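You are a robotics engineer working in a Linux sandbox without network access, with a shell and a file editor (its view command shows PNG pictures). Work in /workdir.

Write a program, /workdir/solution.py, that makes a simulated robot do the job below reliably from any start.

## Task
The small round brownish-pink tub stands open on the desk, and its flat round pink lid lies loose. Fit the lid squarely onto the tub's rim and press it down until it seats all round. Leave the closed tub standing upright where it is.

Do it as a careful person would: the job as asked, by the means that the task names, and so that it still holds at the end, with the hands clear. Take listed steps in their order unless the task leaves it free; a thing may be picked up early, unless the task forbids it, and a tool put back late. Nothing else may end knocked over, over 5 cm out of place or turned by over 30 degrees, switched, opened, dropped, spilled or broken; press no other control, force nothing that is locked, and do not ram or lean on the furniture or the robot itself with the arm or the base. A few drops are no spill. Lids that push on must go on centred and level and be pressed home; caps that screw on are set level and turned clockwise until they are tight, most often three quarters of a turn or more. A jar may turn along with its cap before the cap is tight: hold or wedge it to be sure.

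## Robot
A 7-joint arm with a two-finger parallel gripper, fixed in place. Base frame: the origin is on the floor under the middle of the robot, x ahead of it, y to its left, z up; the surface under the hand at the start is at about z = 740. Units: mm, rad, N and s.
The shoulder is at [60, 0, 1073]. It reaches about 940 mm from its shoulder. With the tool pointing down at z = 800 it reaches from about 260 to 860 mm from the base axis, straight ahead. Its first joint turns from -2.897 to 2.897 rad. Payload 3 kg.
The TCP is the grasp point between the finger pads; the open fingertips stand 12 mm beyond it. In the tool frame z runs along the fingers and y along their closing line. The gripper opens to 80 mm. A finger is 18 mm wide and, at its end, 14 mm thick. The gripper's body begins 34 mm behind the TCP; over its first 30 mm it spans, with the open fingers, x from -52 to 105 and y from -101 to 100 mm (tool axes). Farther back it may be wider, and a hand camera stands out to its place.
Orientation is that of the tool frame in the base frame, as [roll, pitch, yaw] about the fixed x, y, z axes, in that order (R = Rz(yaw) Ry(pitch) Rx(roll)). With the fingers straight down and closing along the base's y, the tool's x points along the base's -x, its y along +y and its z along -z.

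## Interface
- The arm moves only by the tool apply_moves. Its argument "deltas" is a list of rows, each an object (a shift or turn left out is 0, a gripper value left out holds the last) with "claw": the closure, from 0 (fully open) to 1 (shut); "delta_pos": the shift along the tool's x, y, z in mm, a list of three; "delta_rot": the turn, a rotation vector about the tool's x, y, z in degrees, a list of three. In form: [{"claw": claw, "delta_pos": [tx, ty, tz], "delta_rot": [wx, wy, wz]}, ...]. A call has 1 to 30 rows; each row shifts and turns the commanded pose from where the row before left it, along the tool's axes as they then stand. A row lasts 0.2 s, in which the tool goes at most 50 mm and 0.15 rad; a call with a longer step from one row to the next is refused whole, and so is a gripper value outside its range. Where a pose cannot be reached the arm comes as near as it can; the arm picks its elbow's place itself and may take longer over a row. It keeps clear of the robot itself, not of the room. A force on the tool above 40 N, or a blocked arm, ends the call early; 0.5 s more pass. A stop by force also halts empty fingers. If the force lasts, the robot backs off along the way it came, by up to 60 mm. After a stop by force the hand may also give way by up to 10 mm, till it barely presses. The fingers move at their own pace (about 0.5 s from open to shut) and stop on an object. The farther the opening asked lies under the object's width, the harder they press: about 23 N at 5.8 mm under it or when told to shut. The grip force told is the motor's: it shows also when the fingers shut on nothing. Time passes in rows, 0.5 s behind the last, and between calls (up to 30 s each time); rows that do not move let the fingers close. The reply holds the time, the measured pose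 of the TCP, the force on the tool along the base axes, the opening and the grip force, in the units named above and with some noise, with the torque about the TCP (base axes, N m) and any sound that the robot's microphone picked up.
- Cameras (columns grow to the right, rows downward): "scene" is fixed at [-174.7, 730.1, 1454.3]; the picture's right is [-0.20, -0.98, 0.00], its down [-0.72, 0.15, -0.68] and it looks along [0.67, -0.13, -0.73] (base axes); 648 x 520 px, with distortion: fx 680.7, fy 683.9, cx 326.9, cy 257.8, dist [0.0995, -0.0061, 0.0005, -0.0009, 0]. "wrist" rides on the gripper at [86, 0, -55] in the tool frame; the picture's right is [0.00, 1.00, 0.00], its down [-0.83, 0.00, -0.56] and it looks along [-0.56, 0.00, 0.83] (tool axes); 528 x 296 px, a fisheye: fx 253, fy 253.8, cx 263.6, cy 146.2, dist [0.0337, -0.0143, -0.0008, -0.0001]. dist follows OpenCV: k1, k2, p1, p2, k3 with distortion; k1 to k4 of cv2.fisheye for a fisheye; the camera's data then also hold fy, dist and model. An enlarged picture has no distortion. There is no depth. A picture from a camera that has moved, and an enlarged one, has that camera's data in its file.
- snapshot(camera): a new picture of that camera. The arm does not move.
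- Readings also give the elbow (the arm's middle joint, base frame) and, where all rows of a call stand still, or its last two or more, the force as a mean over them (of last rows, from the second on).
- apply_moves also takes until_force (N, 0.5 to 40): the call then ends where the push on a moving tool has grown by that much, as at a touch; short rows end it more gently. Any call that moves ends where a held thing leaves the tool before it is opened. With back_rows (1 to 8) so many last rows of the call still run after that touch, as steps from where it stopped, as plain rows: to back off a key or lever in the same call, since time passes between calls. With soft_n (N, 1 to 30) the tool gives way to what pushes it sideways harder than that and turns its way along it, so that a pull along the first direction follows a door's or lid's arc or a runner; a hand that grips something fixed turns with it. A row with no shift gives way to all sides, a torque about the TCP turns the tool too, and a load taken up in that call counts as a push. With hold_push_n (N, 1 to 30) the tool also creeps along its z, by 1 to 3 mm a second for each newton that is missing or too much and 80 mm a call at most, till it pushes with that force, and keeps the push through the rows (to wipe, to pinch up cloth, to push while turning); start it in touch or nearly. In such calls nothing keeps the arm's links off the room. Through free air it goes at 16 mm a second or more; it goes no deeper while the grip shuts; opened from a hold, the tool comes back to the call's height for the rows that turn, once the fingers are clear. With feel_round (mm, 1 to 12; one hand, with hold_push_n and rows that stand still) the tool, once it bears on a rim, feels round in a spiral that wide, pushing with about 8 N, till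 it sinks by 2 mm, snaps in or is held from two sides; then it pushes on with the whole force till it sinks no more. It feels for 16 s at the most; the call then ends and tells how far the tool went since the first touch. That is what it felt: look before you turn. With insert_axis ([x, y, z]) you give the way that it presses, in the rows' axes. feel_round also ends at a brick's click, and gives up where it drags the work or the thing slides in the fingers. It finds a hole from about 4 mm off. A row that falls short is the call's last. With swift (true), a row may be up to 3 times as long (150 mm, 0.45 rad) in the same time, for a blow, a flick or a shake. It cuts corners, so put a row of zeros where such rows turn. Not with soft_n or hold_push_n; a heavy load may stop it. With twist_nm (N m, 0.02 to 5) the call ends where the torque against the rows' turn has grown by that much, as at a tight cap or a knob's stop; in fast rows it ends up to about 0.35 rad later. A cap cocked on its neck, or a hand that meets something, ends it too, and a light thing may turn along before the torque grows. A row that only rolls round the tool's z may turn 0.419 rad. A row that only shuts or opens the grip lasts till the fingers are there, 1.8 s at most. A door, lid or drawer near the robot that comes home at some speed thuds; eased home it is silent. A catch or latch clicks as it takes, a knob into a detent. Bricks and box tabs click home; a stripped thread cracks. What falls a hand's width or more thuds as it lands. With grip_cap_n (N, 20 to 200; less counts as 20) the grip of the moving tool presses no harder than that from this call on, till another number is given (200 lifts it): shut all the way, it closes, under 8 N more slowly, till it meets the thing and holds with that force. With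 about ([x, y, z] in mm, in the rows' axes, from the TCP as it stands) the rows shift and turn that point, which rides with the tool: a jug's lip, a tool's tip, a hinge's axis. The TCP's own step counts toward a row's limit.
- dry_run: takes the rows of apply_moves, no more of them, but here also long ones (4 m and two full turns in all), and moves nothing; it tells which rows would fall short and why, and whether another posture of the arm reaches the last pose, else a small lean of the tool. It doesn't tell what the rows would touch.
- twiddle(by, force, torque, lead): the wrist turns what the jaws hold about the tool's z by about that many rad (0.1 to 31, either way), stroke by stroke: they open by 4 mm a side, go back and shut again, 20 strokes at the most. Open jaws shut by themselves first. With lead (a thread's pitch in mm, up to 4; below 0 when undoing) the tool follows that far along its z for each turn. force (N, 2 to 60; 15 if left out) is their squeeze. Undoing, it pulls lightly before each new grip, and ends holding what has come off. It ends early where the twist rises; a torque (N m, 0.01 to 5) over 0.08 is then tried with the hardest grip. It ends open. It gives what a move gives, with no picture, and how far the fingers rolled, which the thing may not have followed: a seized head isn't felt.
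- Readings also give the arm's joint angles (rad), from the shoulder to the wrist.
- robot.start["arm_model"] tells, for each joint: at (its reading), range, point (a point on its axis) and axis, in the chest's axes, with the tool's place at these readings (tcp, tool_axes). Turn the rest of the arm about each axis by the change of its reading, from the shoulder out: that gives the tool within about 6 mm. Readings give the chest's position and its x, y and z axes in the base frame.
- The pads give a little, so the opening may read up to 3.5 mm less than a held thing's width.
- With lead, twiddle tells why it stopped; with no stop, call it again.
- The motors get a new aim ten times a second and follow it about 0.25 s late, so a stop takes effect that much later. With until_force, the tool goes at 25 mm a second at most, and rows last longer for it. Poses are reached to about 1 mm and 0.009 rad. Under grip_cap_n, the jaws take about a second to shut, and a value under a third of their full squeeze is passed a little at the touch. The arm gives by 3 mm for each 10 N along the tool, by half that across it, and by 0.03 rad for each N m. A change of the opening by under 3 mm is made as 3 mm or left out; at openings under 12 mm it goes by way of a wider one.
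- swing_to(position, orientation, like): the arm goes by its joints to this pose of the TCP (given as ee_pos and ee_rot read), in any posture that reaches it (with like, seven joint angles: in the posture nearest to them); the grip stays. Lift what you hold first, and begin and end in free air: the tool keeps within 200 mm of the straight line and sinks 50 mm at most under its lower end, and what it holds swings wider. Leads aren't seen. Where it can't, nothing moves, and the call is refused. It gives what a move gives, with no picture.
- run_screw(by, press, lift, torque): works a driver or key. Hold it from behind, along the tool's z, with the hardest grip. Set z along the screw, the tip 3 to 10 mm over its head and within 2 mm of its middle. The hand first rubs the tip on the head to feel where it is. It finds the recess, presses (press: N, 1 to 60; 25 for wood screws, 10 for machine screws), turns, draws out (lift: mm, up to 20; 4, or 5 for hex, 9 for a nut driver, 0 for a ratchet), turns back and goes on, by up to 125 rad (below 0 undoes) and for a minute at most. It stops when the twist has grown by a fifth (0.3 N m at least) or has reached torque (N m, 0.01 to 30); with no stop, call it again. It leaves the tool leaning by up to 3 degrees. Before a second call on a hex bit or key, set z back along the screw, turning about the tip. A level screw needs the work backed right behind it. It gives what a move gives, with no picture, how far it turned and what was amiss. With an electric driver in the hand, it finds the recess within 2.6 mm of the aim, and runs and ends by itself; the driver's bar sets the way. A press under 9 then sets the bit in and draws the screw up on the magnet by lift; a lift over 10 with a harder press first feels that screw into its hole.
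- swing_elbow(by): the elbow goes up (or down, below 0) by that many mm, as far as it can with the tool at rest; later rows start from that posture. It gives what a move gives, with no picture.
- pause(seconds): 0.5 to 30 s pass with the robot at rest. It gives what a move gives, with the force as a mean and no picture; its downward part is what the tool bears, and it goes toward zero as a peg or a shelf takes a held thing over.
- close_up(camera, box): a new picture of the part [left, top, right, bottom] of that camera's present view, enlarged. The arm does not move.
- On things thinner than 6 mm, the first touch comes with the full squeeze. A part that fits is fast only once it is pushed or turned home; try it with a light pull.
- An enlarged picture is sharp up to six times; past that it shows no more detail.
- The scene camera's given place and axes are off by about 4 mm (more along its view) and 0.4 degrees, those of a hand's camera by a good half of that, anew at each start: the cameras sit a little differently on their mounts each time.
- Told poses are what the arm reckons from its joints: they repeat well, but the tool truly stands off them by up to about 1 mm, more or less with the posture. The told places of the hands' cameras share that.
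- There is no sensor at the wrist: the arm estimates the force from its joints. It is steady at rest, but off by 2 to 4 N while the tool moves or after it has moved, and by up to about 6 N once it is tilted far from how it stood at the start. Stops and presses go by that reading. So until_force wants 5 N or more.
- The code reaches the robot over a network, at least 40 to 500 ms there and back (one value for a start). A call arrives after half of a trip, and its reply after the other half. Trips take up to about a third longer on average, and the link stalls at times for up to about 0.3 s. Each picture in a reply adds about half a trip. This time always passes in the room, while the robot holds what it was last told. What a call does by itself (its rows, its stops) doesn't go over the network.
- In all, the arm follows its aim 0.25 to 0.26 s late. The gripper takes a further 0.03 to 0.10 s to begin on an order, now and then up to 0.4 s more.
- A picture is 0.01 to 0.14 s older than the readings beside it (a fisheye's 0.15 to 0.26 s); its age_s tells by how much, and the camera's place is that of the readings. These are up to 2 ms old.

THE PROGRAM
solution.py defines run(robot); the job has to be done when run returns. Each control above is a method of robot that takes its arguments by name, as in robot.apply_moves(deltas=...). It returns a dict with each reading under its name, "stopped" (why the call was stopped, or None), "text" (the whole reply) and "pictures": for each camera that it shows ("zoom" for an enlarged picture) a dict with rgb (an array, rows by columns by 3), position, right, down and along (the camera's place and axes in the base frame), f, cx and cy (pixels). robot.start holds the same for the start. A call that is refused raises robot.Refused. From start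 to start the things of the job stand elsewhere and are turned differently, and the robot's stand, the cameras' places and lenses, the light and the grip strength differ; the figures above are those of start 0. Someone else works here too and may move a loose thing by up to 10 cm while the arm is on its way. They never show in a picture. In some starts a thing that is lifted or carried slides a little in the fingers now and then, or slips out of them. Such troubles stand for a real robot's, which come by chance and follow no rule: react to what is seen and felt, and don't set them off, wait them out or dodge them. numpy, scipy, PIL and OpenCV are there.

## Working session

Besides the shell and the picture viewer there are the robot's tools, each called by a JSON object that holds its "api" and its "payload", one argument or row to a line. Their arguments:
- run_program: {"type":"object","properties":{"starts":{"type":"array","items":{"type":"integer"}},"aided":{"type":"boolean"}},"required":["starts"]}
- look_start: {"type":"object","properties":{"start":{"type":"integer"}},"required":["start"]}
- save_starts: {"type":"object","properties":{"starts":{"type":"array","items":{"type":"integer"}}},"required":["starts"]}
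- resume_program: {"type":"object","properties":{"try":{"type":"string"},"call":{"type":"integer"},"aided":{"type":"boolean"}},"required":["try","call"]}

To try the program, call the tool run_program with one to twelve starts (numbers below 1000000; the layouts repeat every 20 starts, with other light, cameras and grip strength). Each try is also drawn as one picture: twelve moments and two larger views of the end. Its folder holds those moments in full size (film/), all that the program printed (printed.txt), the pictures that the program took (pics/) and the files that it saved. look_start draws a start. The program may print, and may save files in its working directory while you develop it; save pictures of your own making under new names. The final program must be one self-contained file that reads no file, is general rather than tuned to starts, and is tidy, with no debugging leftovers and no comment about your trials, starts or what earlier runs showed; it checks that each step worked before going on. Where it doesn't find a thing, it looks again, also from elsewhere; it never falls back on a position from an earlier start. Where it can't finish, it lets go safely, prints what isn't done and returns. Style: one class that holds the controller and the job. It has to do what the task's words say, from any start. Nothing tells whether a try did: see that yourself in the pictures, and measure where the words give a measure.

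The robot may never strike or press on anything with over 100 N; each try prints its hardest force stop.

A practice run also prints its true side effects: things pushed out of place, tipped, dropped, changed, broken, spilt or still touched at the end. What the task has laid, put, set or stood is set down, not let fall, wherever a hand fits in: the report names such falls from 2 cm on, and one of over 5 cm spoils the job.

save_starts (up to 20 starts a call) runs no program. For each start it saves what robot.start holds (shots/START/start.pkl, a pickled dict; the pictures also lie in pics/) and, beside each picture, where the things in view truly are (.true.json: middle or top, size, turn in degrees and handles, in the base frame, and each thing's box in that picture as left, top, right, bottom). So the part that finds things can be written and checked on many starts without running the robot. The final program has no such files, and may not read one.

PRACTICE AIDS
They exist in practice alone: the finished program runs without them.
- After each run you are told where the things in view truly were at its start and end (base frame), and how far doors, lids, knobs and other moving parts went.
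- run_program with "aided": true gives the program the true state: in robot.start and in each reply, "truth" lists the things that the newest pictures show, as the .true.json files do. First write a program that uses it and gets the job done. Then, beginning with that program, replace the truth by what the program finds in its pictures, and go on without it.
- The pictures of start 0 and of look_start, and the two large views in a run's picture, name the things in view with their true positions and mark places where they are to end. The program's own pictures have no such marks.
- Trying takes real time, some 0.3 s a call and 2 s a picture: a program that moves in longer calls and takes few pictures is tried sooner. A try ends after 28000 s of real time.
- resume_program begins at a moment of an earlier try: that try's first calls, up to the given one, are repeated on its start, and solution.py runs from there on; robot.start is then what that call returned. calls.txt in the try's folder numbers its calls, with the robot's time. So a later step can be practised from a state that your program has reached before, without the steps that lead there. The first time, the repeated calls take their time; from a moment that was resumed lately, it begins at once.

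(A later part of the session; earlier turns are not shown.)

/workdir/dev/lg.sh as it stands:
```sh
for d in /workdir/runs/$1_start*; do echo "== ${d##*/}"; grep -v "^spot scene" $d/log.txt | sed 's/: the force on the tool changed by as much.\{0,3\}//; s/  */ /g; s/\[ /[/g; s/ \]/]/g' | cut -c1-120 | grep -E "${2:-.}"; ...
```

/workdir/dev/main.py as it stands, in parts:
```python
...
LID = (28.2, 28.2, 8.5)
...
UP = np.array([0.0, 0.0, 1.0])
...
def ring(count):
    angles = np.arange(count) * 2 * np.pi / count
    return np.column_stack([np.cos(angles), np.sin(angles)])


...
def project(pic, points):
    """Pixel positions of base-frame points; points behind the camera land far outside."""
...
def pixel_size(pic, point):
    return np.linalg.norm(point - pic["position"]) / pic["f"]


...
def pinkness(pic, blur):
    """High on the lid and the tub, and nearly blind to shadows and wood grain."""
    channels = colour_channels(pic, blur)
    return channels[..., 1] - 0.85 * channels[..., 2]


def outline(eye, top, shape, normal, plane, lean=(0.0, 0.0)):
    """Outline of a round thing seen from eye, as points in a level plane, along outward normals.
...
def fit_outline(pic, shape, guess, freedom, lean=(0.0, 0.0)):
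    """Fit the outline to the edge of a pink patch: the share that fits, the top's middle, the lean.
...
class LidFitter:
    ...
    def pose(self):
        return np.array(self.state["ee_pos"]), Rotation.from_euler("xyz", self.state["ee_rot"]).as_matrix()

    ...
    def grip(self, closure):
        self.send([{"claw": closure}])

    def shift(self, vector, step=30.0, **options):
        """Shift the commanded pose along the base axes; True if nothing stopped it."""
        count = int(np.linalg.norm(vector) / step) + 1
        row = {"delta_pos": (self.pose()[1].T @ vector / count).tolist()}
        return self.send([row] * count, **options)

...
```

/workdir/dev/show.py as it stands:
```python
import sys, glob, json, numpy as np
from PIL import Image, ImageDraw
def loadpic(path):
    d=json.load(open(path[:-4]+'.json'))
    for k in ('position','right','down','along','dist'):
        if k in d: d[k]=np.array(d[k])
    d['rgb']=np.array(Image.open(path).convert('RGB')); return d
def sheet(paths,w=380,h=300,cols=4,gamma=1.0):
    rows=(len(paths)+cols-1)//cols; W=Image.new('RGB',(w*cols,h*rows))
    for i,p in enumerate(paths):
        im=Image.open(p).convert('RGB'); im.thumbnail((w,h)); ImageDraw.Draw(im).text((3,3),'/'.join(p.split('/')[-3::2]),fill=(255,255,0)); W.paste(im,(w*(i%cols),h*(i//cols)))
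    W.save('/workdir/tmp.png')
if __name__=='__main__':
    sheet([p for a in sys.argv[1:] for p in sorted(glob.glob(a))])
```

{"api": "run_program", "payload": {
  "starts": [101,102,103,113,116,118]
}}

```text
start 101: the program ran to its end; ended at 46 s after 32 calls; force stops 0; side effects: none; picture: runs/013_start101/film.png
truly, at the start (base frame, mm): small tub middle [356.0, 724.0, 756.0], turned -77.0 degrees; glass side door middle [22.0, 766.0, 1027.0], turned to -0.0 degrees (shut 0.0, open 110.0); wireless mouse middle [21.0, 675.0, 761.0], turned -1.0 degrees; left mouse button middle [7.0, 702.0, 766.0], slid to -0.0 (shut 0.0, open 1.0); scroll wheel middle [21.0, 706.0, 767.0], turned to -0.0 degrees (shut 0.0, open 360.0); right mouse button middle [35.0, 701.0, 766.0], slid to -0.0 (shut 0.0, open 1.0); work mat middle [-25.0, 714.0, 741.0], turned 0.0 degrees; brass screw middle [-200.0, 784.0, 745.0], turned 0.0 degrees; right-arrow key middle [-300.0, 755.0, 763.0], slid to -0.0 (shut 0.0, open 4.0); keypad zero key middle [-273.0, 774.0, 763.0], slid to -0.0 (shut 0.0, open 4.0); down-arrow key middle [-316.0, 744.0, 763.0], slid to -0.0 (shut 0.0, open 4.0); keypad dot key middle [-249.0, 790.0, 763.0], slid to -0.0 (shut 0.0, open 4.0); left-arrow key middle [-332.0, 733.0, 763.0], slid to -0.0 (shut 0.0, open 4.0); rear fan rotor middle [-116.0, 869.0, 1106.0], turned to 0.0 degrees (shut 0.0, open 360.0); second ctrl key middle [-353.0, 719.0, 763.0], slid to -0.0 (shut 0.0, open 4.0); keypad enter key middle [-239.0, 808.0, 763.0], slid to -0.0 (shut 0.0, open 4.0)
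truly, at the end (base frame, mm): small tub middle [356.0, 724.0, 756.0], turned -77.0 degrees; wire nippers middle [396.0, 594.0, 746.0], turned 0.0 degrees; lid middle [356.0, 724.0, 770.0], turned 9.0 degrees; case screw middle [386.0, 669.0, 743.0], turned 0.0 degrees; wire nippers handle middle [417.0, 582.0, 746.0], turned to -0.0 degrees (shut 0.0, open 32.0); small pliers middle [446.0, 799.0, 747.0], turned 0.0 degrees; small pliers handle middle [479.0, 791.0, 754.0], turned to 0.0 degrees (shut 0.0, open 32.0); combination pliers middle [499.0, 794.0, 746.0], turned 0.0 degrees; long screwdriver middle [549.0, 802.0, 753.0], turned -175.0 degrees; combination pliers handle middle [521.0, 771.0, 746.0], turned to 0.0 degrees (shut 0.0, open 32.0); right mouse button middle [35.0, 701.0, 766.0], slid to -0.0 (shut 0.0, open 1.0); long-handled pliers handle middle [460.0, 852.0, 745.0], turned to 0.0 degrees (shut 0.0, open 32.0); wireless mouse middle [21.0, 675.0, 761.0], turned -1.0 degrees; scroll wheel middle [21.0, 706.0, 767.0], turned to -0.0 degrees (shut 0.0, open 360.0); left mouse button middle [7.0, 702.0, 766.0], slid to -0.0 (shut 0.0, open 1.0); long-handled pliers middle [455.0, 900.0, 745.0], turned 0.0 degrees
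truly, parts that move: glass side door turns from 0 (shut) to 110 (open) degrees: -0 at the start, -0 to -0 on the way, -0 at the end; left mouse button slides from 0 (shut) to 1 (open) mm: -0 at the start, -0 to -0 on the way, -0 at the end; scroll wheel turns from 0 (shut) to 360 (open) degrees: -0 at the start, -0 to -0 on the way, -0 at the end; right mouse button slides from 0 (shut) to 1 (open) mm: -0 at the start, -0 to -0 on the way, -0 at the end; right-arrow key slides from 0 (shut) to 4 (open) mm: -0 at the start, -0 to -0 on the way, -0 at the end; keypad zero key slides from 0 (shut) to 4 (open) mm: -0 at the start, -0 to -0 on the way, -0 at the end; down-arrow key slides from 0 (shut) to 4 (open) mm: -0 at the start, -0 to -0 on the way, -0 at the end; keypad dot key slides from 0 (shut) to 4 (open) mm: -0 at the start, -0 to -0 on the way, -0 at the end
The lid is seated on the tub.

start 102: the program ran to its end; ended at 51 s after 32 calls; force stops 0; side effects: none; picture: runs/013_start102/film.png
truly, at the start (base frame, mm): small tub middle [320.0, 773.0, 756.0], turned -108.0 degrees; lid middle [290.0, 610.0, 745.0], turned 0.0 degrees; wire nippers handle middle [417.0, 582.0, 746.0], turned to -0.0 degrees (shut 0.0, open 32.0); wire nippers middle [396.0, 594.0, 746.0], turned 0.0 degrees; middle front fan rotor middle [192.0, 823.0, 988.0], turned to -0.0 degrees (shut 0.0, open 360.0); glass side door middle [22.0, 766.0, 1027.0], turned to -0.0 degrees (shut 0.0, open 110.0); case screw middle [386.0, 669.0, 743.0], turned 0.0 degrees; bottom front fan rotor middle [192.0, 822.0, 869.0], turned to -0.0 degrees (shut 0.0, open 360.0); wireless mouse middle [21.0, 675.0, 761.0], turned -1.0 degrees; right mouse button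 middle [35.0, 701.0, 766.0], slid to -0.0 (shut 0.0, open 1.0); scroll wheel middle [21.0, 706.0, 767.0], turned to -0.0 degrees (shut 0.0, open 360.0)
truly, at the end (base frame, mm): small tub middle [321.0, 773.0, 756.0], turned -108.0 degrees; lid middle [321.0, 773.0, 770.0], turned 22.0 degrees; case screw middle [386.0, 669.0, 743.0], turned 0.0 degrees; wire nippers middle [396.0, 594.0, 746.0], turned 0.0 degrees; wire nippers handle middle [417.0, 582.0, 746.0], turned to -0.0 degrees (shut 0.0, open 32.0); bottom front fan rotor middle [192.0, 822.0, 869.0], turned to -0.0 degrees (shut 0.0, open 360.0); middle front fan rotor middle [192.0, 823.0, 988.0], turned to -0.0 degrees (shut 0.0, open 360.0); small pliers middle [446.0, 799.0, 747.0], turned 0.0 degrees; small pliers handle middle [479.0, 791.0, 754.0], turned to 0.0 degrees (shut 0.0, open 32.0); combination pliers middle [499.0, 794.0, 746.0], turned 0.0 degrees; right mouse button middle [35.0, 701.0, 766.0], slid to -0.0 (shut 0.0, open 1.0); scroll wheel middle [21.0, 706.0, 767.0], turned to -0.0 degrees (shut 0.0, open 360.0); wireless mouse middle [21.0, 675.0, 761.0], turned -1.0 degrees; combination pliers handle middle [521.0, 771.0, 746.0], turned to 0.0 degrees (shut 0.0, open 32.0); long-handled pliers handle middle [460.0, 852.0, 745.0], turned to 0.0 degrees (shut 0.0, open 32.0); left mouse button middle [7.0, 702.0, 766.0], slid to -0.0 (shut 0.0, open 1.0)
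truly, parts that move: wire nippers handle turns from 0 (shut) to 32 (open) degrees: -0 at the start, -0 to -0 on the way, -0 at the end; middle front fan rotor turns from 0 (shut) to 360 (open) degrees: -0 at the start, -0 to -0 on the way, -0 at the end; glass side door turns from 0 (shut) to 110 (open) degrees: -0 at the start, -0 to -0 on the way, -0 at the end; bottom front fan rotor turns from 0 (shut) to 360 (open) degrees: -0 at the start, -0 to -0 on the way, -0 at the end; right mouse button slides from 0 (shut) to 1 (open) mm: -0 at the start, -0 to -0 on the way, -0 at the end; scroll wheel turns from 0 (shut) to 360 (open) degrees: -0 at the start, -0 to -0 on the way, -0 at the end; left mouse button slides from 0 (shut) to 1 (open) mm: -0 at the start, -0 to -0 on the way, -0 at the end; small pliers handle turns from 0 (shut) to 32 (open) degrees: 0 at the start, 0 to 0 on the way, 0 at the end
The lid is seated on the tub.

start 103: the program ran to its end; ended at 60 s after 43 calls; force stops 0; side effects: none; picture: runs/013_start103/film.png
truly, at the start (base frame, mm): small tub middle [758.0, 352.0, 756.0], turned -5.0 degrees; wire nippers handle middle [707.0, 117.0, 746.0], turned to -0.0 degrees (shut 0.0, open 32.0); wire nippers middle [700.0, 140.0, 746.0], turned -45.0 degrees; lid middle [636.0, 226.0, 745.0], turned -45.0 degrees; case screw middle [746.0, 201.0, 743.0], turned -45.0 degrees; spares box middle [820.0, -240.0, 830.0], turned -135.0 degrees
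truly, at the end (base frame, mm): small tub middle [758.0, 352.0, 756.0], turned -6.0 degrees; lid middle [758.0, 352.0, 770.0], turned -3.0 degrees; case screw middle [746.0, 201.0, 743.0], turned -45.0 degrees; wire nippers middle [700.0, 140.0, 746.0], turned -45.0 degrees; wire nippers handle middle [707.0, 117.0, 746.0], turned to -0.0 degrees (shut 0.0, open 32.0); right mouse button middle [521.0, 471.0, 766.0], slid to -0.0 (shut 0.0, open 1.0); scroll wheel middle [514.0, 484.0, 767.0], turned to -0.0 degrees (shut 0.0, open 360.0); wireless mouse middle [492.0, 462.0, 761.0], turned -46.0 degrees; small pliers middle [880.0, 249.0, 747.0], turned -45.0 degrees; left mouse button middle [501.0, 491.0, 766.0], slid to -0.0 (shut 0.0, open 1.0); small pliers handle middle [898.0, 221.0, 754.0], turned to 0.0 degrees (shut 0.0, open 32.0); combination pliers middle [914.0, 209.0, 746.0], turned -45.0 degrees; glass side door middle [557.0, 526.0, 1027.0], turned to -0.0 degrees (shut 0.0, open 110.0); long-handled pliers handle middle [928.0, 278.0, 745.0], turned to 0.0 degrees (shut 0.0, open 32.0); work mat middle [487.0, 523.0, 741.0], turned -45.0 degrees; combination pliers handle middle [914.0, 177.0, 746.0], turned to 0.0 degrees (shut 0.0, open 32.0)
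truly, parts that move: wire nippers handle turns from 0 (shut) to 32 (open) degrees: -0 at the start, -0 to -0 on the way, -0 at the end; glass side door turns from 0 (shut) to 110 (open) degrees: -0 at the start, -0 to -0 on the way, -0 at the end; right mouse button slides from 0 (shut) to 1 (open) mm: -0 at the start, -0 to -0 on the way, -0 at the end; scroll wheel turns from 0 (shut) to 360 (open) degrees: -0 at the start, -0 to -0 on the way, -0 at the end; left mouse button slides from 0 (shut) to 1 (open) mm: -0 at the start, -0 to -0 on the way, -0 at the end; small pliers handle turns from 0 (shut) to 32 (open) degrees: 0 at the start, 0 to 0 on the way, 0 at the end; combination pliers handle turns from 0 (shut) to 32 (open) degrees: 0 at the start, 0 to 0 on the way, 0 at the end; long-handled pliers handle turns from 0 (shut) to 32 (open) degrees: 0 at the start, 0 to 0 on the way, 0 at the end
The lid is seated on the tub.

start 113: the program ran to its end; ended at 46 s after 32 calls; force stops 0; side effects: none; picture: runs/013_start113/film.png
truly, at the start (base frame, mm): small tub middle [825.0, 354.0, 756.0], turned -94.0 degrees; lid middle [672.0, 262.0, 745.0], turned -45.0 degrees
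truly, at the end (base frame, mm): small tub middle [827.0, 354.0, 756.0], turned -94.0 degrees; lid middle [827.0, 354.0, 770.0], turned -29.0 degrees; wire nippers middle [736.0, 175.0, 746.0], turned -45.0 degrees; bottom front fan rotor middle [752.0, 481.0, 869.0], turned to -0.0 degrees (shut 0.0, open 360.0); wire nippers handle middle [742.0, 152.0, 746.0], turned to -0.0 degrees (shut 0.0, open 32.0); small pliers middle [916.0, 285.0, 747.0], turned -45.0 degrees; middle front fan rotor middle [754.0, 481.0, 988.0], turned to -0.0 degrees (shut 0.0, open 360.0); small pliers handle middle [933.0, 256.0, 754.0], turned to 0.0 degrees (shut 0.0, open 32.0); combination pliers middle [950.0, 244.0, 746.0], turned -45.0 degrees; right mouse button middle [556.0, 506.0, 766.0], slid to -0.0 (shut 0.0, open 1.0); long-handled pliers handle middle [963.0, 313.0, 745.0], turned to 0.0 degrees (shut 0.0, open 32.0); combination pliers handle middle [949.0, 212.0, 746.0], turned to 0.0 degrees (shut 0.0, open 32.0); scroll wheel middle [549.0, 519.0, 767.0], turned to -0.0 degrees (shut 0.0, open 360.0); wireless mouse middle [527.0, 498.0, 761.0], turned -46.0 degrees; long screwdriver middle [991.0, 214.0, 753.0], turned 140.0 degrees; left mouse button middle [536.0, 527.0, 766.0], slid to -0.0 (shut 0.0, open 1.0)
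truly, parts that move: wire nippers handle turns from 0 (shut) to 32 (open) degrees: -0 at the start, -0 to -0 on the way, -0 at the end; middle front fan rotor turns from 0 (shut) to 360 (open) degrees: -0 at the start, -0 to -0 on the way, -0 at the end; glass side door turns from 0 (shut) to 110 (open) degrees: -0 at the start, -0 to -0 on the way, -0 at the end; top front fan rotor turns from 0 (shut) to 360 (open) degrees: -0 at the start, -0 to -0 on the way, -0 at the end; computer power button slides from 0 (shut) to 2 (open) mm: -0 at the start, -0 to -0 on the way, -0 at the end; right mouse button slides from 0 (shut) to 1 (open) mm: -0 at the start, -0 to -0 on the way, -0 at the end; bottom front fan rotor turns from 0 (shut) to 360 (open) degrees: -0 at the start, -0 to -0 on the way, -0 at the end; left mouse button slides from 0 (shut) to 1 (open) mm: -0 at the start, -0 to -0 on the way, -0 at the end
The lid is seated on the tub.

start 116: the program ran to its end; ended at 95 s after 50 calls; force stops 0; side effects: none; picture: runs/013_start116/film.png
truly, at the start (base frame, mm): small tub middle [863.0, 365.0, 756.0], turned -67.0 degrees; wire nippers handle middle [777.0, 117.0, 746.0], turned to -0.0 degrees (shut 0.0, open 32.0); lid middle [707.0, 227.0, 745.0], turned -45.0 degrees; wire nippers middle [771.0, 140.0, 746.0], turned -45.0 degrees
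truly, at the end (base frame, mm): small tub middle [863.0, 362.0, 756.0], turned -68.0 degrees; lid middle [863.0, 362.0, 770.0], turned -41.0 degrees; case screw middle [817.0, 201.0, 743.0], turned -45.0 degrees; wire nippers middle [771.0, 140.0, 746.0], turned -45.0 degrees; wire nippers handle middle [777.0, 117.0, 746.0], turned to -0.0 degrees (shut 0.0, open 32.0); small pliers middle [951.0, 250.0, 747.0], turned -45.0 degrees; right mouse button middle [592.0, 471.0, 766.0], slid to -0.0 (shut 0.0, open 1.0); scroll wheel middle [584.0, 484.0, 767.0], turned to -0.0 degrees (shut 0.0, open 360.0); small pliers handle middle [968.0, 221.0, 754.0], turned to 0.0 degrees (shut 0.0, open 32.0); wireless mouse middle [562.0, 463.0, 761.0], turned -46.0 degrees; combination pliers middle [985.0, 209.0, 746.0], turned -45.0 degrees; left mouse button middle [572.0, 491.0, 766.0], slid to -0.0 (shut 0.0, open 1.0); long-handled pliers handle middle [998.0, 278.0, 745.0], turned to 0.0 degrees (shut 0.0, open 32.0); combination pliers handle middle [984.0, 177.0, 746.0], turned to 0.0 degrees (shut 0.0, open 32.0); long-handled pliers middle [1029.0, 315.0, 745.0], turned -45.0 degrees; front panel plug middle [1032.0, 391.0, 820.0], turned -52.0 degrees
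truly, parts that move: wire nippers handle turns from 0 (shut) to 32 (open) degrees: -0 at the start, -0 to -0 on the way, -0 at the end; glass side door turns from 0 (shut) to 110 (open) degrees: -0 at the start, -0 to -0 on the way, -0 at the end; right mouse button slides from 0 (shut) to 1 (open) mm: -0 at the start, -0 to -0 on the way, -0 at the end; computer power button slides from 0 (shut) to 2 (open) mm: -0 at the start, -0 to -0 on the way, -0 at the end; scroll wheel turns from 0 (shut) to 360 (open) degrees: -0 at the start, -0 to -0 on the way, -0 at the end; left mouse button slides from 0 (shut) to 1 (open) mm: -0 at the start, -0 to -0 on the way, -0 at the end; reset button slides from 0 (shut) to 2 (open) mm: -0 at the start, -0 to -0 on the way, -0 at the end; small pliers handle turns from 0 (shut) to 32 (open) degrees: 0 at the start, 0 to 0 on the way, 0 at the end
The lid is seated on the tub.

start 118: the program ran to its end; ended at 82 s after 64 calls; force stops 0; side effects: flux tub was pushed out of place; picture: runs/013_start118/film.png
truly, at the start (base frame, mm): small tub middle [181.0, 789.0, 756.0], turned -4.0 degrees; wireless mouse middle [-29.0, 775.0, 761.0], turned -1.0 degrees; lid middle [240.0, 710.0, 745.0], turned 0.0 degrees; right mouse button middle [-15.0, 801.0, 766.0], slid to -0.0 (shut 0.0, open 1.0); scroll wheel middle [-29.0, 806.0, 767.0], turned to -0.0 degrees (shut 0.0, open 360.0); left mouse button middle [-43.0, 802.0, 766.0], slid to -0.0 (shut 0.0, open 1.0); glass side door middle [-28.0, 866.0, 1027.0], turned to -0.0 degrees (shut 0.0, open 110.0); work mat middle [-75.0, 814.0, 741.0], turned 0.0 degrees
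truly, at the end (base frame, mm): small tub middle [188.0, 767.0, 756.0], turned -165.0 degrees; lid middle [188.0, 767.0, 770.0], turned -153.0 degrees; wire nippers middle [346.0, 694.0, 746.0], turned 0.0 degrees; case screw middle [336.0, 769.0, 743.0], turned 0.0 degrees; wire nippers handle middle [367.0, 682.0, 746.0], turned to -0.0 degrees (shut 0.0, open 32.0); computer power button middle [121.0, 885.0, 1198.0], slid to -0.0 (shut 0.0, open 2.0); glass side door middle [-28.0, 866.0, 1027.0], turned to -0.0 degrees (shut 0.0, open 110.0); small pliers middle [396.0, 899.0, 747.0], turned 0.0 degrees; small pliers handle middle [429.0, 891.0, 754.0], turned to 0.0 degrees (shut 0.0, open 32.0); right mouse button middle [-15.0, 801.0, 766.0], slid to -0.0 (shut 0.0, open 1.0); combination pliers middle [449.0, 894.0, 746.0], turned 0.0 degrees; wireless mouse middle [-29.0, 775.0, 761.0], turned -1.0 degrees; long screwdriver middle [499.0, 902.0, 753.0], turned -175.0 degrees; combination pliers handle middle [471.0, 871.0, 746.0], turned to 0.0 degrees (shut 0.0, open 32.0); front panel lead middle [354.0, 1057.0, 943.0]; long-handled pliers handle middle [410.0, 952.0, 745.0], turned to 0.0 degrees (shut 0.0, open 32.0)
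truly, parts that move: right mouse button slides from 0 (shut) to 1 (open) mm: -0 at the start, -0 to -0 on the way, -0 at the end; scroll wheel turns from 0 (shut) to 360 (open) degrees: -0 at the start, -0 to -0 on the way, -0 at the end; left mouse button slides from 0 (shut) to 1 (open) mm: -0 at the start, -0 to -0 on the way, -0 at the end; glass side door turns from 0 (shut) to 110 (open) degrees: -0 at the start, -0 to -0 on the way, -0 at the end; wire nippers handle turns from 0 (shut) to 32 (open) degrees: -0 at the start, -0 to -0 on the way, -0 at the end; computer power button slides from 0 (shut) to 2 (open) mm: -0 at the start, -0 to -0 on the way, -0 at the end; bottom front fan rotor turns from 0 (shut) to 360 (open) degrees: -0 at the start, -0 to -0 on the way, -0 at the end; small pliers handle turns from 0 (shut) to 32 (open) degrees: 0 at the start, 0 to 0 on the way, 0 at the end
The tub is not closed: the tub is nowhere to be seen.
```

```bash
cd /workdir; cat runs/013_start118/log.txt | cut -c1-150; bash dev/lg.sh 013 "==|press|bump|lost|closed|plan " | head -50
```

```text
spot scene True [237.0, 704.4, 748.5] 0.91 [0.0, 0.0] [-0.12, 0.12, -0.08] @0
spot scene False [177.7, 784.5, 771.0] 0.87 [0.0, 0.0] [-1.43, 0.48, 0.13] @0
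plan [32.5, 45.0, 40.0] [127.3, 12.6, 147.5] [32.7, 14.9, 85.1] [12.7, 70.7] @6
travel [0.0, 0.0, 0.0, 0.0, 0.0] 190.24 127.32 @11
spot wrist True [237.2, 710.0, 747.4] 1.0 [0.0, 0.0] [-0.12, 0.12, -0.1] @16
  stop row 9: the force on the tool changed by  [238.3, 708.3, 755.6, 0.6, 0.8] [-1.3, -0.2, 3.0] @22
grip 57.2 32.2 741.16 @25
planfit 35.0 [34.5, 10.0, 90.3] 13.33 64.61 @26
travel [0.0, 0.0, 0.0, 0.0, 0.0] 110.85 98.57 @26
spot wrist False [178.5, 789.0, 769.5] 0.82 [0.0, 0.0] [-0.67, 0.31, -0.05] @28
held [177.8, 787.5, 790.6] [-1.47, -0.87, -0.14] 0.89 @30
over [0.13, 0.69, 0.61] [-1.5, -1.7, 4.0] @32
  stop row 20: the force on the tool changed by [181.3, 788.2, 781.5, 0.6, 0.8] [-0.8, -2.8, 5.1] @37
press True 25.9 @37
spot wrist True [170.2, 783.1, 773.7] 1.0 [0.0, 0.0] [-0.09, 0.1, -0.12] @42
closed? [-8.2, -5.9, 1.7] @42
plan [40.0, 45.0, 45.0] [48.3, 4.8, 88.1] [47.0, 10.0, 75.1] [23.1, 63.1] @42
travel [0.0, 0.0, 0.0, 0.0, 0.0] 43.74 44.94 @42
spot wrist True [170.2, 782.9, 773.6] 1.0 [0.0, 0.0] [0.03, 0.1, -0.12] @44
spot wrist True [170.1, 782.7, 773.4] 0.97 [0.0, 0.0] [0.03, 0.1, -0.12] @44
closed? [-8.4, -6.3, 1.4] @44
grip 57.4 32.6 768.06 @51
planfit 45.0 [48.0, 10.0, 75.2] 6.78 16.17 @52
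travel [0.0, 0.0, 0.0, 0.0, 0.0] 51.6 82.09 @52
spot wrist False [434.6, 856.2, 771.0] 0.26 [0.0, 0.0] [-0.52, 0.21, -0.03] @62
spot wrist False [373.7, 948.4, 771.0] 0.22 [0.0, 0.0] [-0.65, 0.44, -0.01] @62
spot wrist False [406.8, 860.0, 771.0] 0.42 [0.0, 0.0] [-0.65, 0.32, -0.03] @65
spot wrist False [375.3, 946.1, 771.0] 0.33 [0.0, 0.0] [-0.39, 0.07, -0.0] @70
== 013_start101
plan [37.5, 40.0, 45.0] [116.0, 15.3, 212.3] [98.6, 14.9, 88.8] [3.4, 22.1] @8
press True 26.8 @40
closed? [0.17, 0.21, 0.5] @43
== 013_start102
plan [30.0, 40.0, 52.5] [114.2, 15.0, 208.4] [58.2, 14.9, 35.9] [5.5, 519.0] @7
press True 28.6 @44
closed? [0.67, 0.14, 0.09] @48
== 013_start103
plan [37.5, 45.0, 67.5] [125.9, 12.6, 244.3] [27.0, 10.0, 51.2] [21.9, 1377.9] @5
lost [637.1, 226.2, 788.3] @26
plan [32.5, 45.0, 67.5] [130.4, 12.6, 245.5] [27.0, 10.0, 51.2] [21.9, 1014.2] @27
press True 26.59 @53
closed? [-0.09, -0.33, -0.09] @57
== 013_start113
plan [27.5, 40.0, 45.0] [50.4, 13.8, 199.1] [51.5, 14.9, 18.5] [12.4, 642.7] @5
press True 25.3 @40
closed? [1.76, -0.98, 0.01] @43
== 013_start116
plan [40.0, 50.0, 35.0] [131.0, 9.2, 174.1] [2.1, 14.9, 2.7] [130.9, 1043.7] @9
press False 27.4 @52
press True 26.31 @78
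closed? [0.12, -1.74, 0.17] @83
== 013_start118
plan [32.5, 45.0, 40.0] [127.3, 12.6, 147.5] [32.7, 14.9, 85.1] [12.7, 70.7] @6
press True 25.9 @37
closed? [-8.2, -5.9, 1.7] @42
plan [40.0, 45.0, 45.0] [48.3, 4.8, 88.1] [47.0, 10.0, 75.1] [23.1, 63.1] @42
closed? [-8.4, -6.3, 1.4] @44
```

View /workdir/runs/013_start118/film.png

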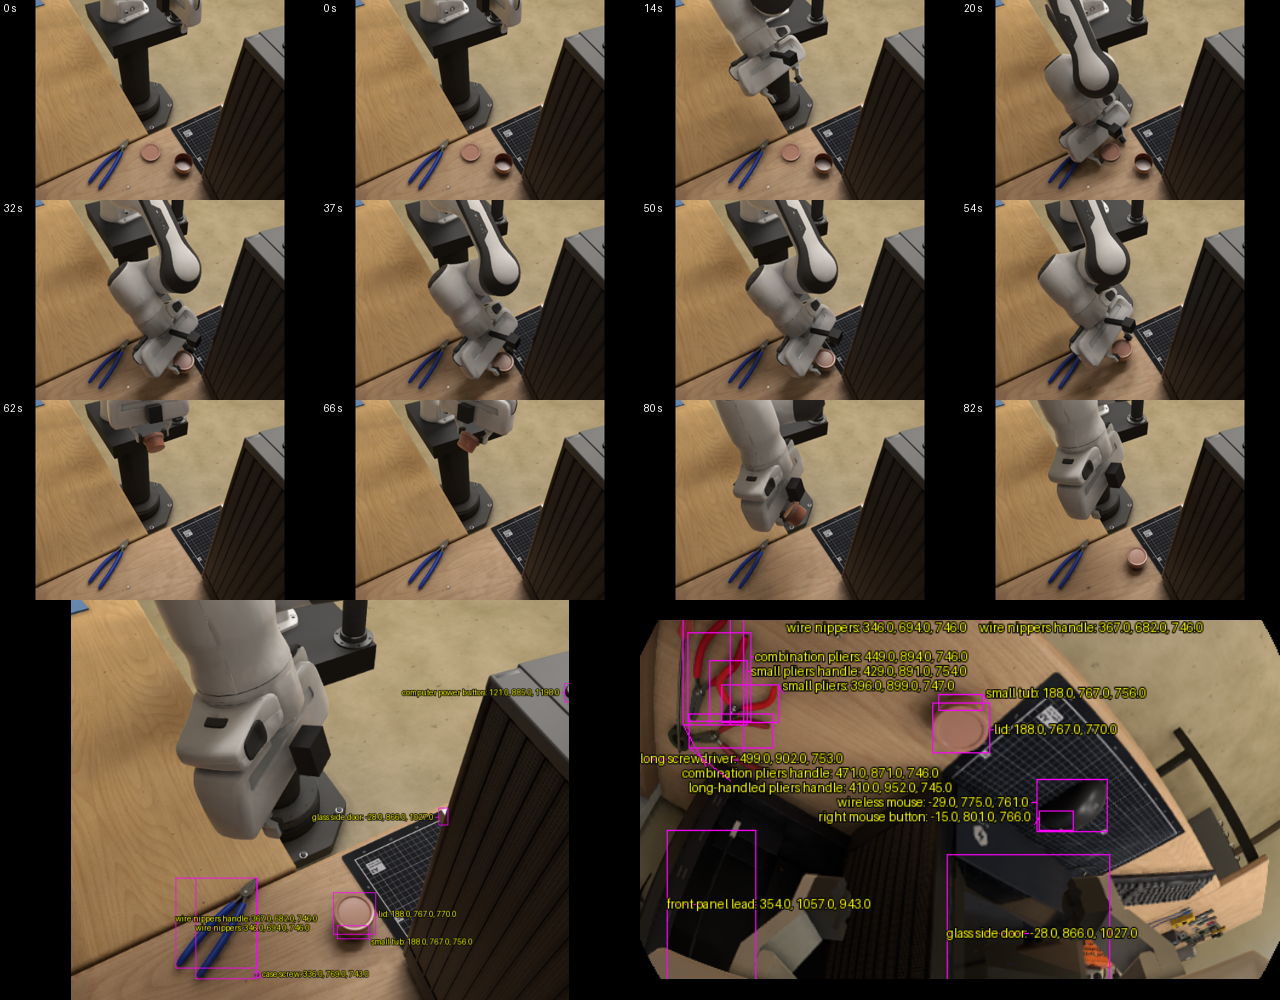

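```bash
cd /workdir; sed -n 24,40p runs/013_start118/calls.txt | tr '\n' ';'; echo; ls runs/013_start118/pics | grep png | tr '\n' ' '; echo; cat runs/013_start116/log.txt | cut -c1-150;  grep -h -B1 "^press" runs/013*/log.txt | grep stop | cut -c45-
```

```text
24 30.7 s apply_moves;25 32.1 s apply_moves;26 32.9 s apply_moves;27 37.4 s apply_moves;28 38.4 s apply_moves;29 39.2 s apply_moves;30 40.2 s apply_moves;31 41.8 s apply_moves;32 41.9 s snapshot;33 42.1 s close_up;34 43.5 s apply_moves;35 43.6 s snapshot;36 43.8 s close_up;37 44.0 s snapshot;38 44.3 s close_up;39 45.5 s apply_moves;40 47.9 s apply_moves;
000_scene.png 000_wrist.png 001_scene.png 002_zoom.png 003_zoom.png 004_wrist.png 007_wrist.png 012_wrist.png 013_zoom.png 023_wrist.png 024_zoom.png 026_wrist.png 027_zoom.png 038_wrist.png 039_zoom.png 042_wrist.png 043_zoom.png 044_wrist.png 045_zoom.png 053_wrist.png 054_scene.png 058_wrist.png 059_zoom.png 060_zoom.png 061_scene.png 063_wrist.png 064_zoom.png 065_scene.png 067_wrist.png 068_zoom.png 069_scene.png 
spot scene True [712.9, 233.7, 748.5] 0.94 [0.0, 0.0] [-0.12, 0.12, -0.08] @0
spot wrist False [868.5, 366.5, 771.0] 1.0 [0.0, 0.0] [-0.57, 0.25, -0.08] @5
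plan [40.0, 50.0, 35.0] [131.0, 9.2, 174.1] [2.1, 14.9, 2.7] [130.9, 1043.7] @9
travel [0.0, 0.0, 0.0, 0.0, 0.0] 117.59 131.0 @14
spot wrist True [706.1, 226.9, 749.1] 1.0 [0.0, 0.0] [-0.32, 0.13, -0.08] @20
  stop row 9: the force on the tool changed by  [704.1, 224.7, 755.1, 0.7, 0.9] [-1.8, 0.0, 2.0] @28
grip 57.0 26.7 741.72 @31
planfit 35.0 [2.1, 14.9, 3.1] 117.78 974.11 @33
travel [0.0, 0.0, 0.0, 0.0, 0.0] 86.04 43.8 @33
spot wrist False [862.5, 365.4, 771.8] 1.0 [0.0, 0.0] [-0.61, 0.29, -0.04] @36
held [862.1, 367.9, 783.2] [-0.6, 2.5, -9.3] 0.53 @41
over [0.3, -0.57, 0.43] [0.3, -0.4, -0.2] @44
press False 27.4 @52
planfit 37.5 [5.4, 10.0, 6.4] 84.17 648.81 @53
travel [-9.8, -79.4, 0.0, 0.0, 0.0] 10.5 50.98 @53
spot wrist False [861.6, 364.5, 772.0] 0.98 [0.0, 0.0] [-0.59, 0.3, -0.04] @62
held [861.6, 367.3, 782.2] [-0.2, 2.6, -10.2] 0.54 @67
over [-0.32, 0.05, -0.93] [0.8, 0.3, 1.0] @71
press True 26.31 @78
spot wrist True [861.8, 362.7, 774.6] 1.0 [0.0, 0.0] [-0.29, 0.1, -0.1] @83
closed? [0.12, -1.74, 0.17] @83
travel [-8.2, -79.6, 0.0, 0.0, 0.0] 15.28 49.5 @83
 by [357.5, 724.4, 782.2, 0.8, 0.7] [0.6, -0.4, 1.4] @40
 by [323.1, 769.8, 783.4, 0.9, 0.7] [-0.1, 3.3, 0.8] @44
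 by [759.1, 349.7, 781.5, 1.2, 0.8] [-0.8, 2.1, 3.7] @53
 by [828.1, 357.6, 780.6, 0.8, 0.7] [-1.6, 0.9, 2.5] @40
 by [181.3, 788.2, 781.5, 0.6, 0.8] [-0.8, -2.8, 5.1] @37
```

```bash
cd /workdir; ls runs/013_start116/pics | grep png | tr '\n' ' '; cat > dev/tail_rel.py <<'E'

class Rel(LidFitter):
    def truth(self, tag):
        r = self.robot.snapshot(camera="wrist"); T = {}
        for t in r.get('truth') or []:
            if 'size' in t and (t['name'] == 'small tub' or (t['name'] == 'lid' and max(t['size']) > 50)): T[t['name']] = (t['centre'], t.get('tilt'))
        print(tag, T, np.round(self.pose()[0],1), self.state['wrist_force'], self.state['grip_width'], file=open('log.txt', 'a'))
    def __init__(self, robot): self.robot = robot; self.state = robot.start
    def run(self):
        self.truth('stop')
        for k in range(N):
            self.shift(0.4 * self.state["wrist_force"][2] * UP, 2.0); self.truth('up')
        self.grip(0.0); self.truth('open')
        self.shift(40*UP, 10.0); self.truth('lift')
def run(robot): Rel(robot).run()
E
(cat dev/main.py; echo "N=2"; cat dev/tail_rel.py) > solution.py
```

```text
000_scene.png 000_wrist.png 001_scene.png 002_zoom.png 005_wrist.png 006_zoom.png 007_wrist.png 009_wrist.png 015_wrist.png 016_zoom.png 026_wrist.png 027_zoom.png 030_wrist.png 031_zoom.png 042_wrist.png 043_zoom.png 046_wrist.png 047_zoom.png 058_wrist.png 059_zoom.png 
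```

{"api": "resume_program", "payload": {
  "try": "013_start118",
  "call": 27,
  "aided": true
}}

```text
start 118: the program ran to its end; ended at 42 s after 9 calls; force stops 0; side effects: none; picture: runs/014_start118/film.png
truly, at the start (base frame, mm): small tub middle [181.0, 789.0, 756.0], turned -4.0 degrees; wireless mouse middle [-29.0, 775.0, 761.0], turned -1.0 degrees; lid middle [240.0, 710.0, 745.0], turned 0.0 degrees; right mouse button middle [-15.0, 801.0, 766.0], slid to -0.0 (shut 0.0, open 1.0); scroll wheel middle [-29.0, 806.0, 767.0], turned to -0.0 degrees (shut 0.0, open 360.0); left mouse button middle [-43.0, 802.0, 766.0], slid to -0.0 (shut 0.0, open 1.0); glass side door middle [-28.0, 866.0, 1027.0], turned to -0.0 degrees (shut 0.0, open 110.0); work mat middle [-75.0, 814.0, 741.0], turned 0.0 degrees
truly, at the end (base frame, mm): small tub middle [181.0, 788.0, 756.0], turned -4.0 degrees; lid middle [181.0, 788.0, 770.0], turned 8.0 degrees; case screw middle [336.0, 769.0, 743.0], turned 0.0 degrees; right mouse button middle [-15.0, 801.0, 766.0], slid to -0.0 (shut 0.0, open 1.0); wire nippers middle [346.0, 694.0, 746.0], turned 0.0 degrees; scroll wheel middle [-29.0, 806.0, 767.0], turned to -0.0 degrees (shut 0.0, open 360.0); wireless mouse middle [-29.0, 775.0, 761.0], turned -1.0 degrees; wire nippers handle middle [367.0, 682.0, 746.0], turned to -0.0 degrees (shut 0.0, open 32.0); left mouse button middle [-43.0, 802.0, 766.0], slid to -0.0 (shut 0.0, open 1.0); small pliers middle [396.0, 899.0, 747.0], turned 0.0 degrees; work mat middle [-75.0, 814.0, 741.0], turned 0.0 degrees; small pliers handle middle [429.0, 891.0, 754.0], turned to 0.0 degrees (shut 0.0, open 32.0); combination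 pliers middle [449.0, 894.0, 746.0], turned 0.0 degrees; long-handled pliers handle middle [410.0, 952.0, 745.0], turned to 0.0 degrees (shut 0.0, open 32.0); glass side door middle [-28.0, 866.0, 1027.0], turned to -0.0 degrees (shut 0.0, open 110.0); combination pliers handle middle [471.0, 871.0, 746.0], turned to 0.0 degrees (shut 0.0, open 32.0)
truly, parts that move: right mouse button slides from 0 (shut) to 1 (open) mm: -0 at the start, -0 to -0 on the way, -0 at the end; scroll wheel turns from 0 (shut) to 360 (open) degrees: -0 at the start, -0 to -0 on the way, -0 at the end; left mouse button slides from 0 (shut) to 1 (open) mm: -0 at the start, -0 to -0 on the way, -0 at the end; glass side door turns from 0 (shut) to 110 (open) degrees: -0 at the start, -0 to -0 on the way, -0 at the end; wire nippers handle turns from 0 (shut) to 32 (open) degrees: -0 at the start, -0 to -0 on the way, -0 at the end; computer power button slides from 0 (shut) to 2 (open) mm: -0 at the start, -0 to -0 on the way, -0 at the end; bottom front fan rotor turns from 0 (shut) to 360 (open) degrees: -0 at the start, -0 to -0 on the way, -0 at the end; small pliers handle turns from 0 (shut) to 32 (open) degrees: 0 at the start, 0 to 0 on the way, 0 at the end
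```

```bash
cd /workdir; cat runs/014_start118/log.txt; python dev/show.py 'runs/013_start116/pics/02[67]*.png' 'runs/013_start116/pics/03[01]*.png' 'runs/013_start116/pics/047*.png' 'runs/013_start118/pics/02[67]*.png' 'runs/013_start118/pics/038*.png'
```

```text
stop {'small tub': ([182.0, 789.0, 756.0], 0), 'lid': ([182.0, 789.0, 770.0], 0)} [181.4 788.1 781.4] [-0.8, -2.8, 5.1] 57.2
up {'small tub': ([181.0, 789.0, 756.0], 0), 'lid': ([181.0, 789.0, 771.0], 0)} [180.6 787.8 782.1] [-1.4, -2.5, 2.6] 57.2
up {'small tub': ([181.0, 789.0, 758.0], 0), 'lid': ([181.0, 789.0, 773.0], 0)} [180.7 788.  783.8] [-1.5, -2.7, 2.0] 57.2
open {'small tub': ([181.0, 788.0, 756.0], 0), 'lid': ([181.0, 788.0, 770.0], 0)} [180.8 788.1 784.1] [-1.6, -3.2, 2.8] 80.0
lift {'small tub': ([181.0, 788.0, 756.0], 0), 'lid': ([181.0, 788.0, 770.0], 0)} [180.  787.9 824.6] [-1.6, -2.4, 3.1] 80.0
```

View /workdir/tmp.png

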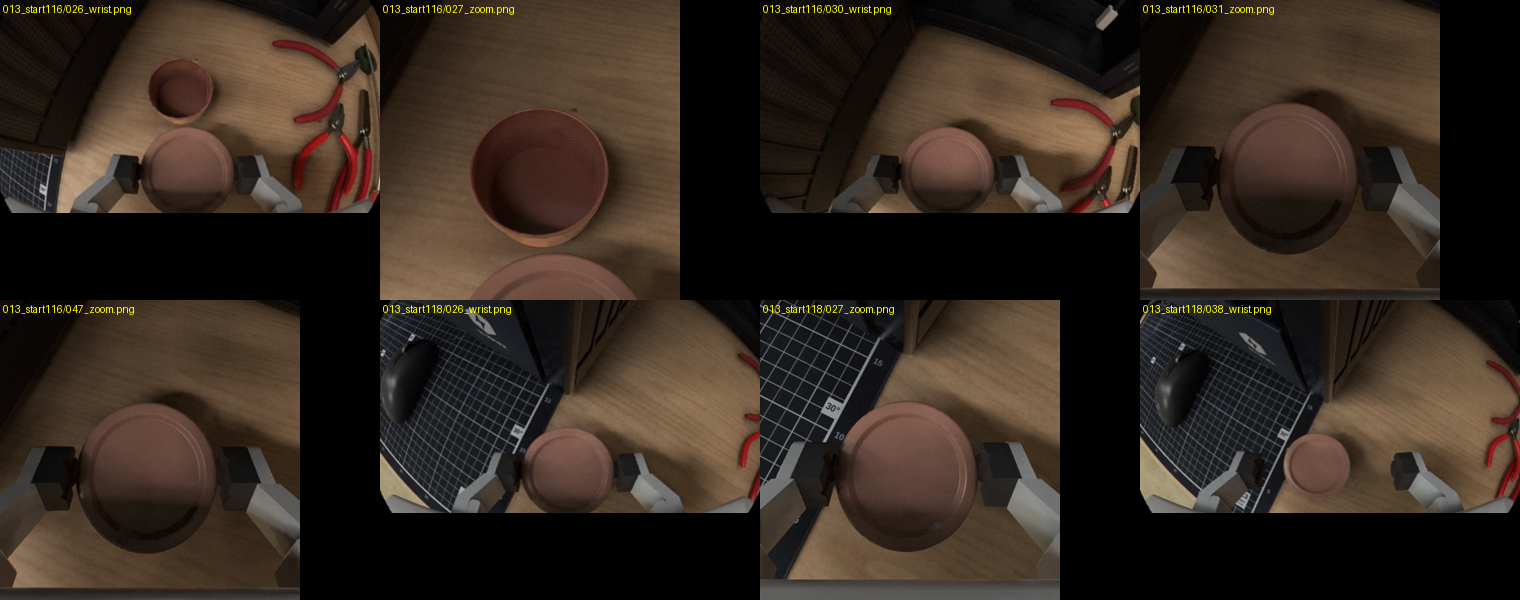

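```bash
cd /workdir
cat > dev/t_held.py <<'E'
import sys; sys.path.insert(0,'/workdir/dev')
from main import *; from show import loadpic
from PIL import Image
np.set_printoptions(precision=1,suppress=True)
ims=[]
for p,g in (('013_start116/pics/031',(862.7,365.4,792.5)),('013_start118/pics/027',(179.3,788.4,790.7))):
    z=loadpic('/workdir/runs/'+p+'_zoom.png'); g=np.array(g)
    px=pixel_size(z,g); pk=pinkness(z,max(.7,.3/px))
    im=np.clip((pk+0.2)*400,0,255).astype(np.uint8); im=np.dstack([im]*3)
    rgb=(255*(z['rgb']/255.)**0.5).astype(np.uint8)
    for f,col in ((3,(255,0,0)),(2,(0,255,0))):
        sh,pl,_=fit_outline(z,LID,g,f); print(f,sh,pl-g)
        e=outline(z['position'],pl,LID,ring(60),pl[2])
        for u,v in project(z,np.c_[e,np.full(60,pl[2])]):
            for I in (im,rgb): cv2.circle(I,(int(round(u)),int(round(v))),1,col,-1)
    ims.append(np.hstack([im[130:490,80:450],rgb[130:490,80:450]]))
Image.fromarray(np.hstack(ims)).save('/workdir/tmp.png')
E
python dev/t_held.py
```

```text
3 0.5111111111111111 [-0.7  2.5 -9.3]
2 0.9666666666666667 [-1.3  0.6  0. ]
3 0.8777777777777778 [-1.5 -0.9 -0.1]
2 0.9555555555555556 [-1.5 -0.9  0. ]
```

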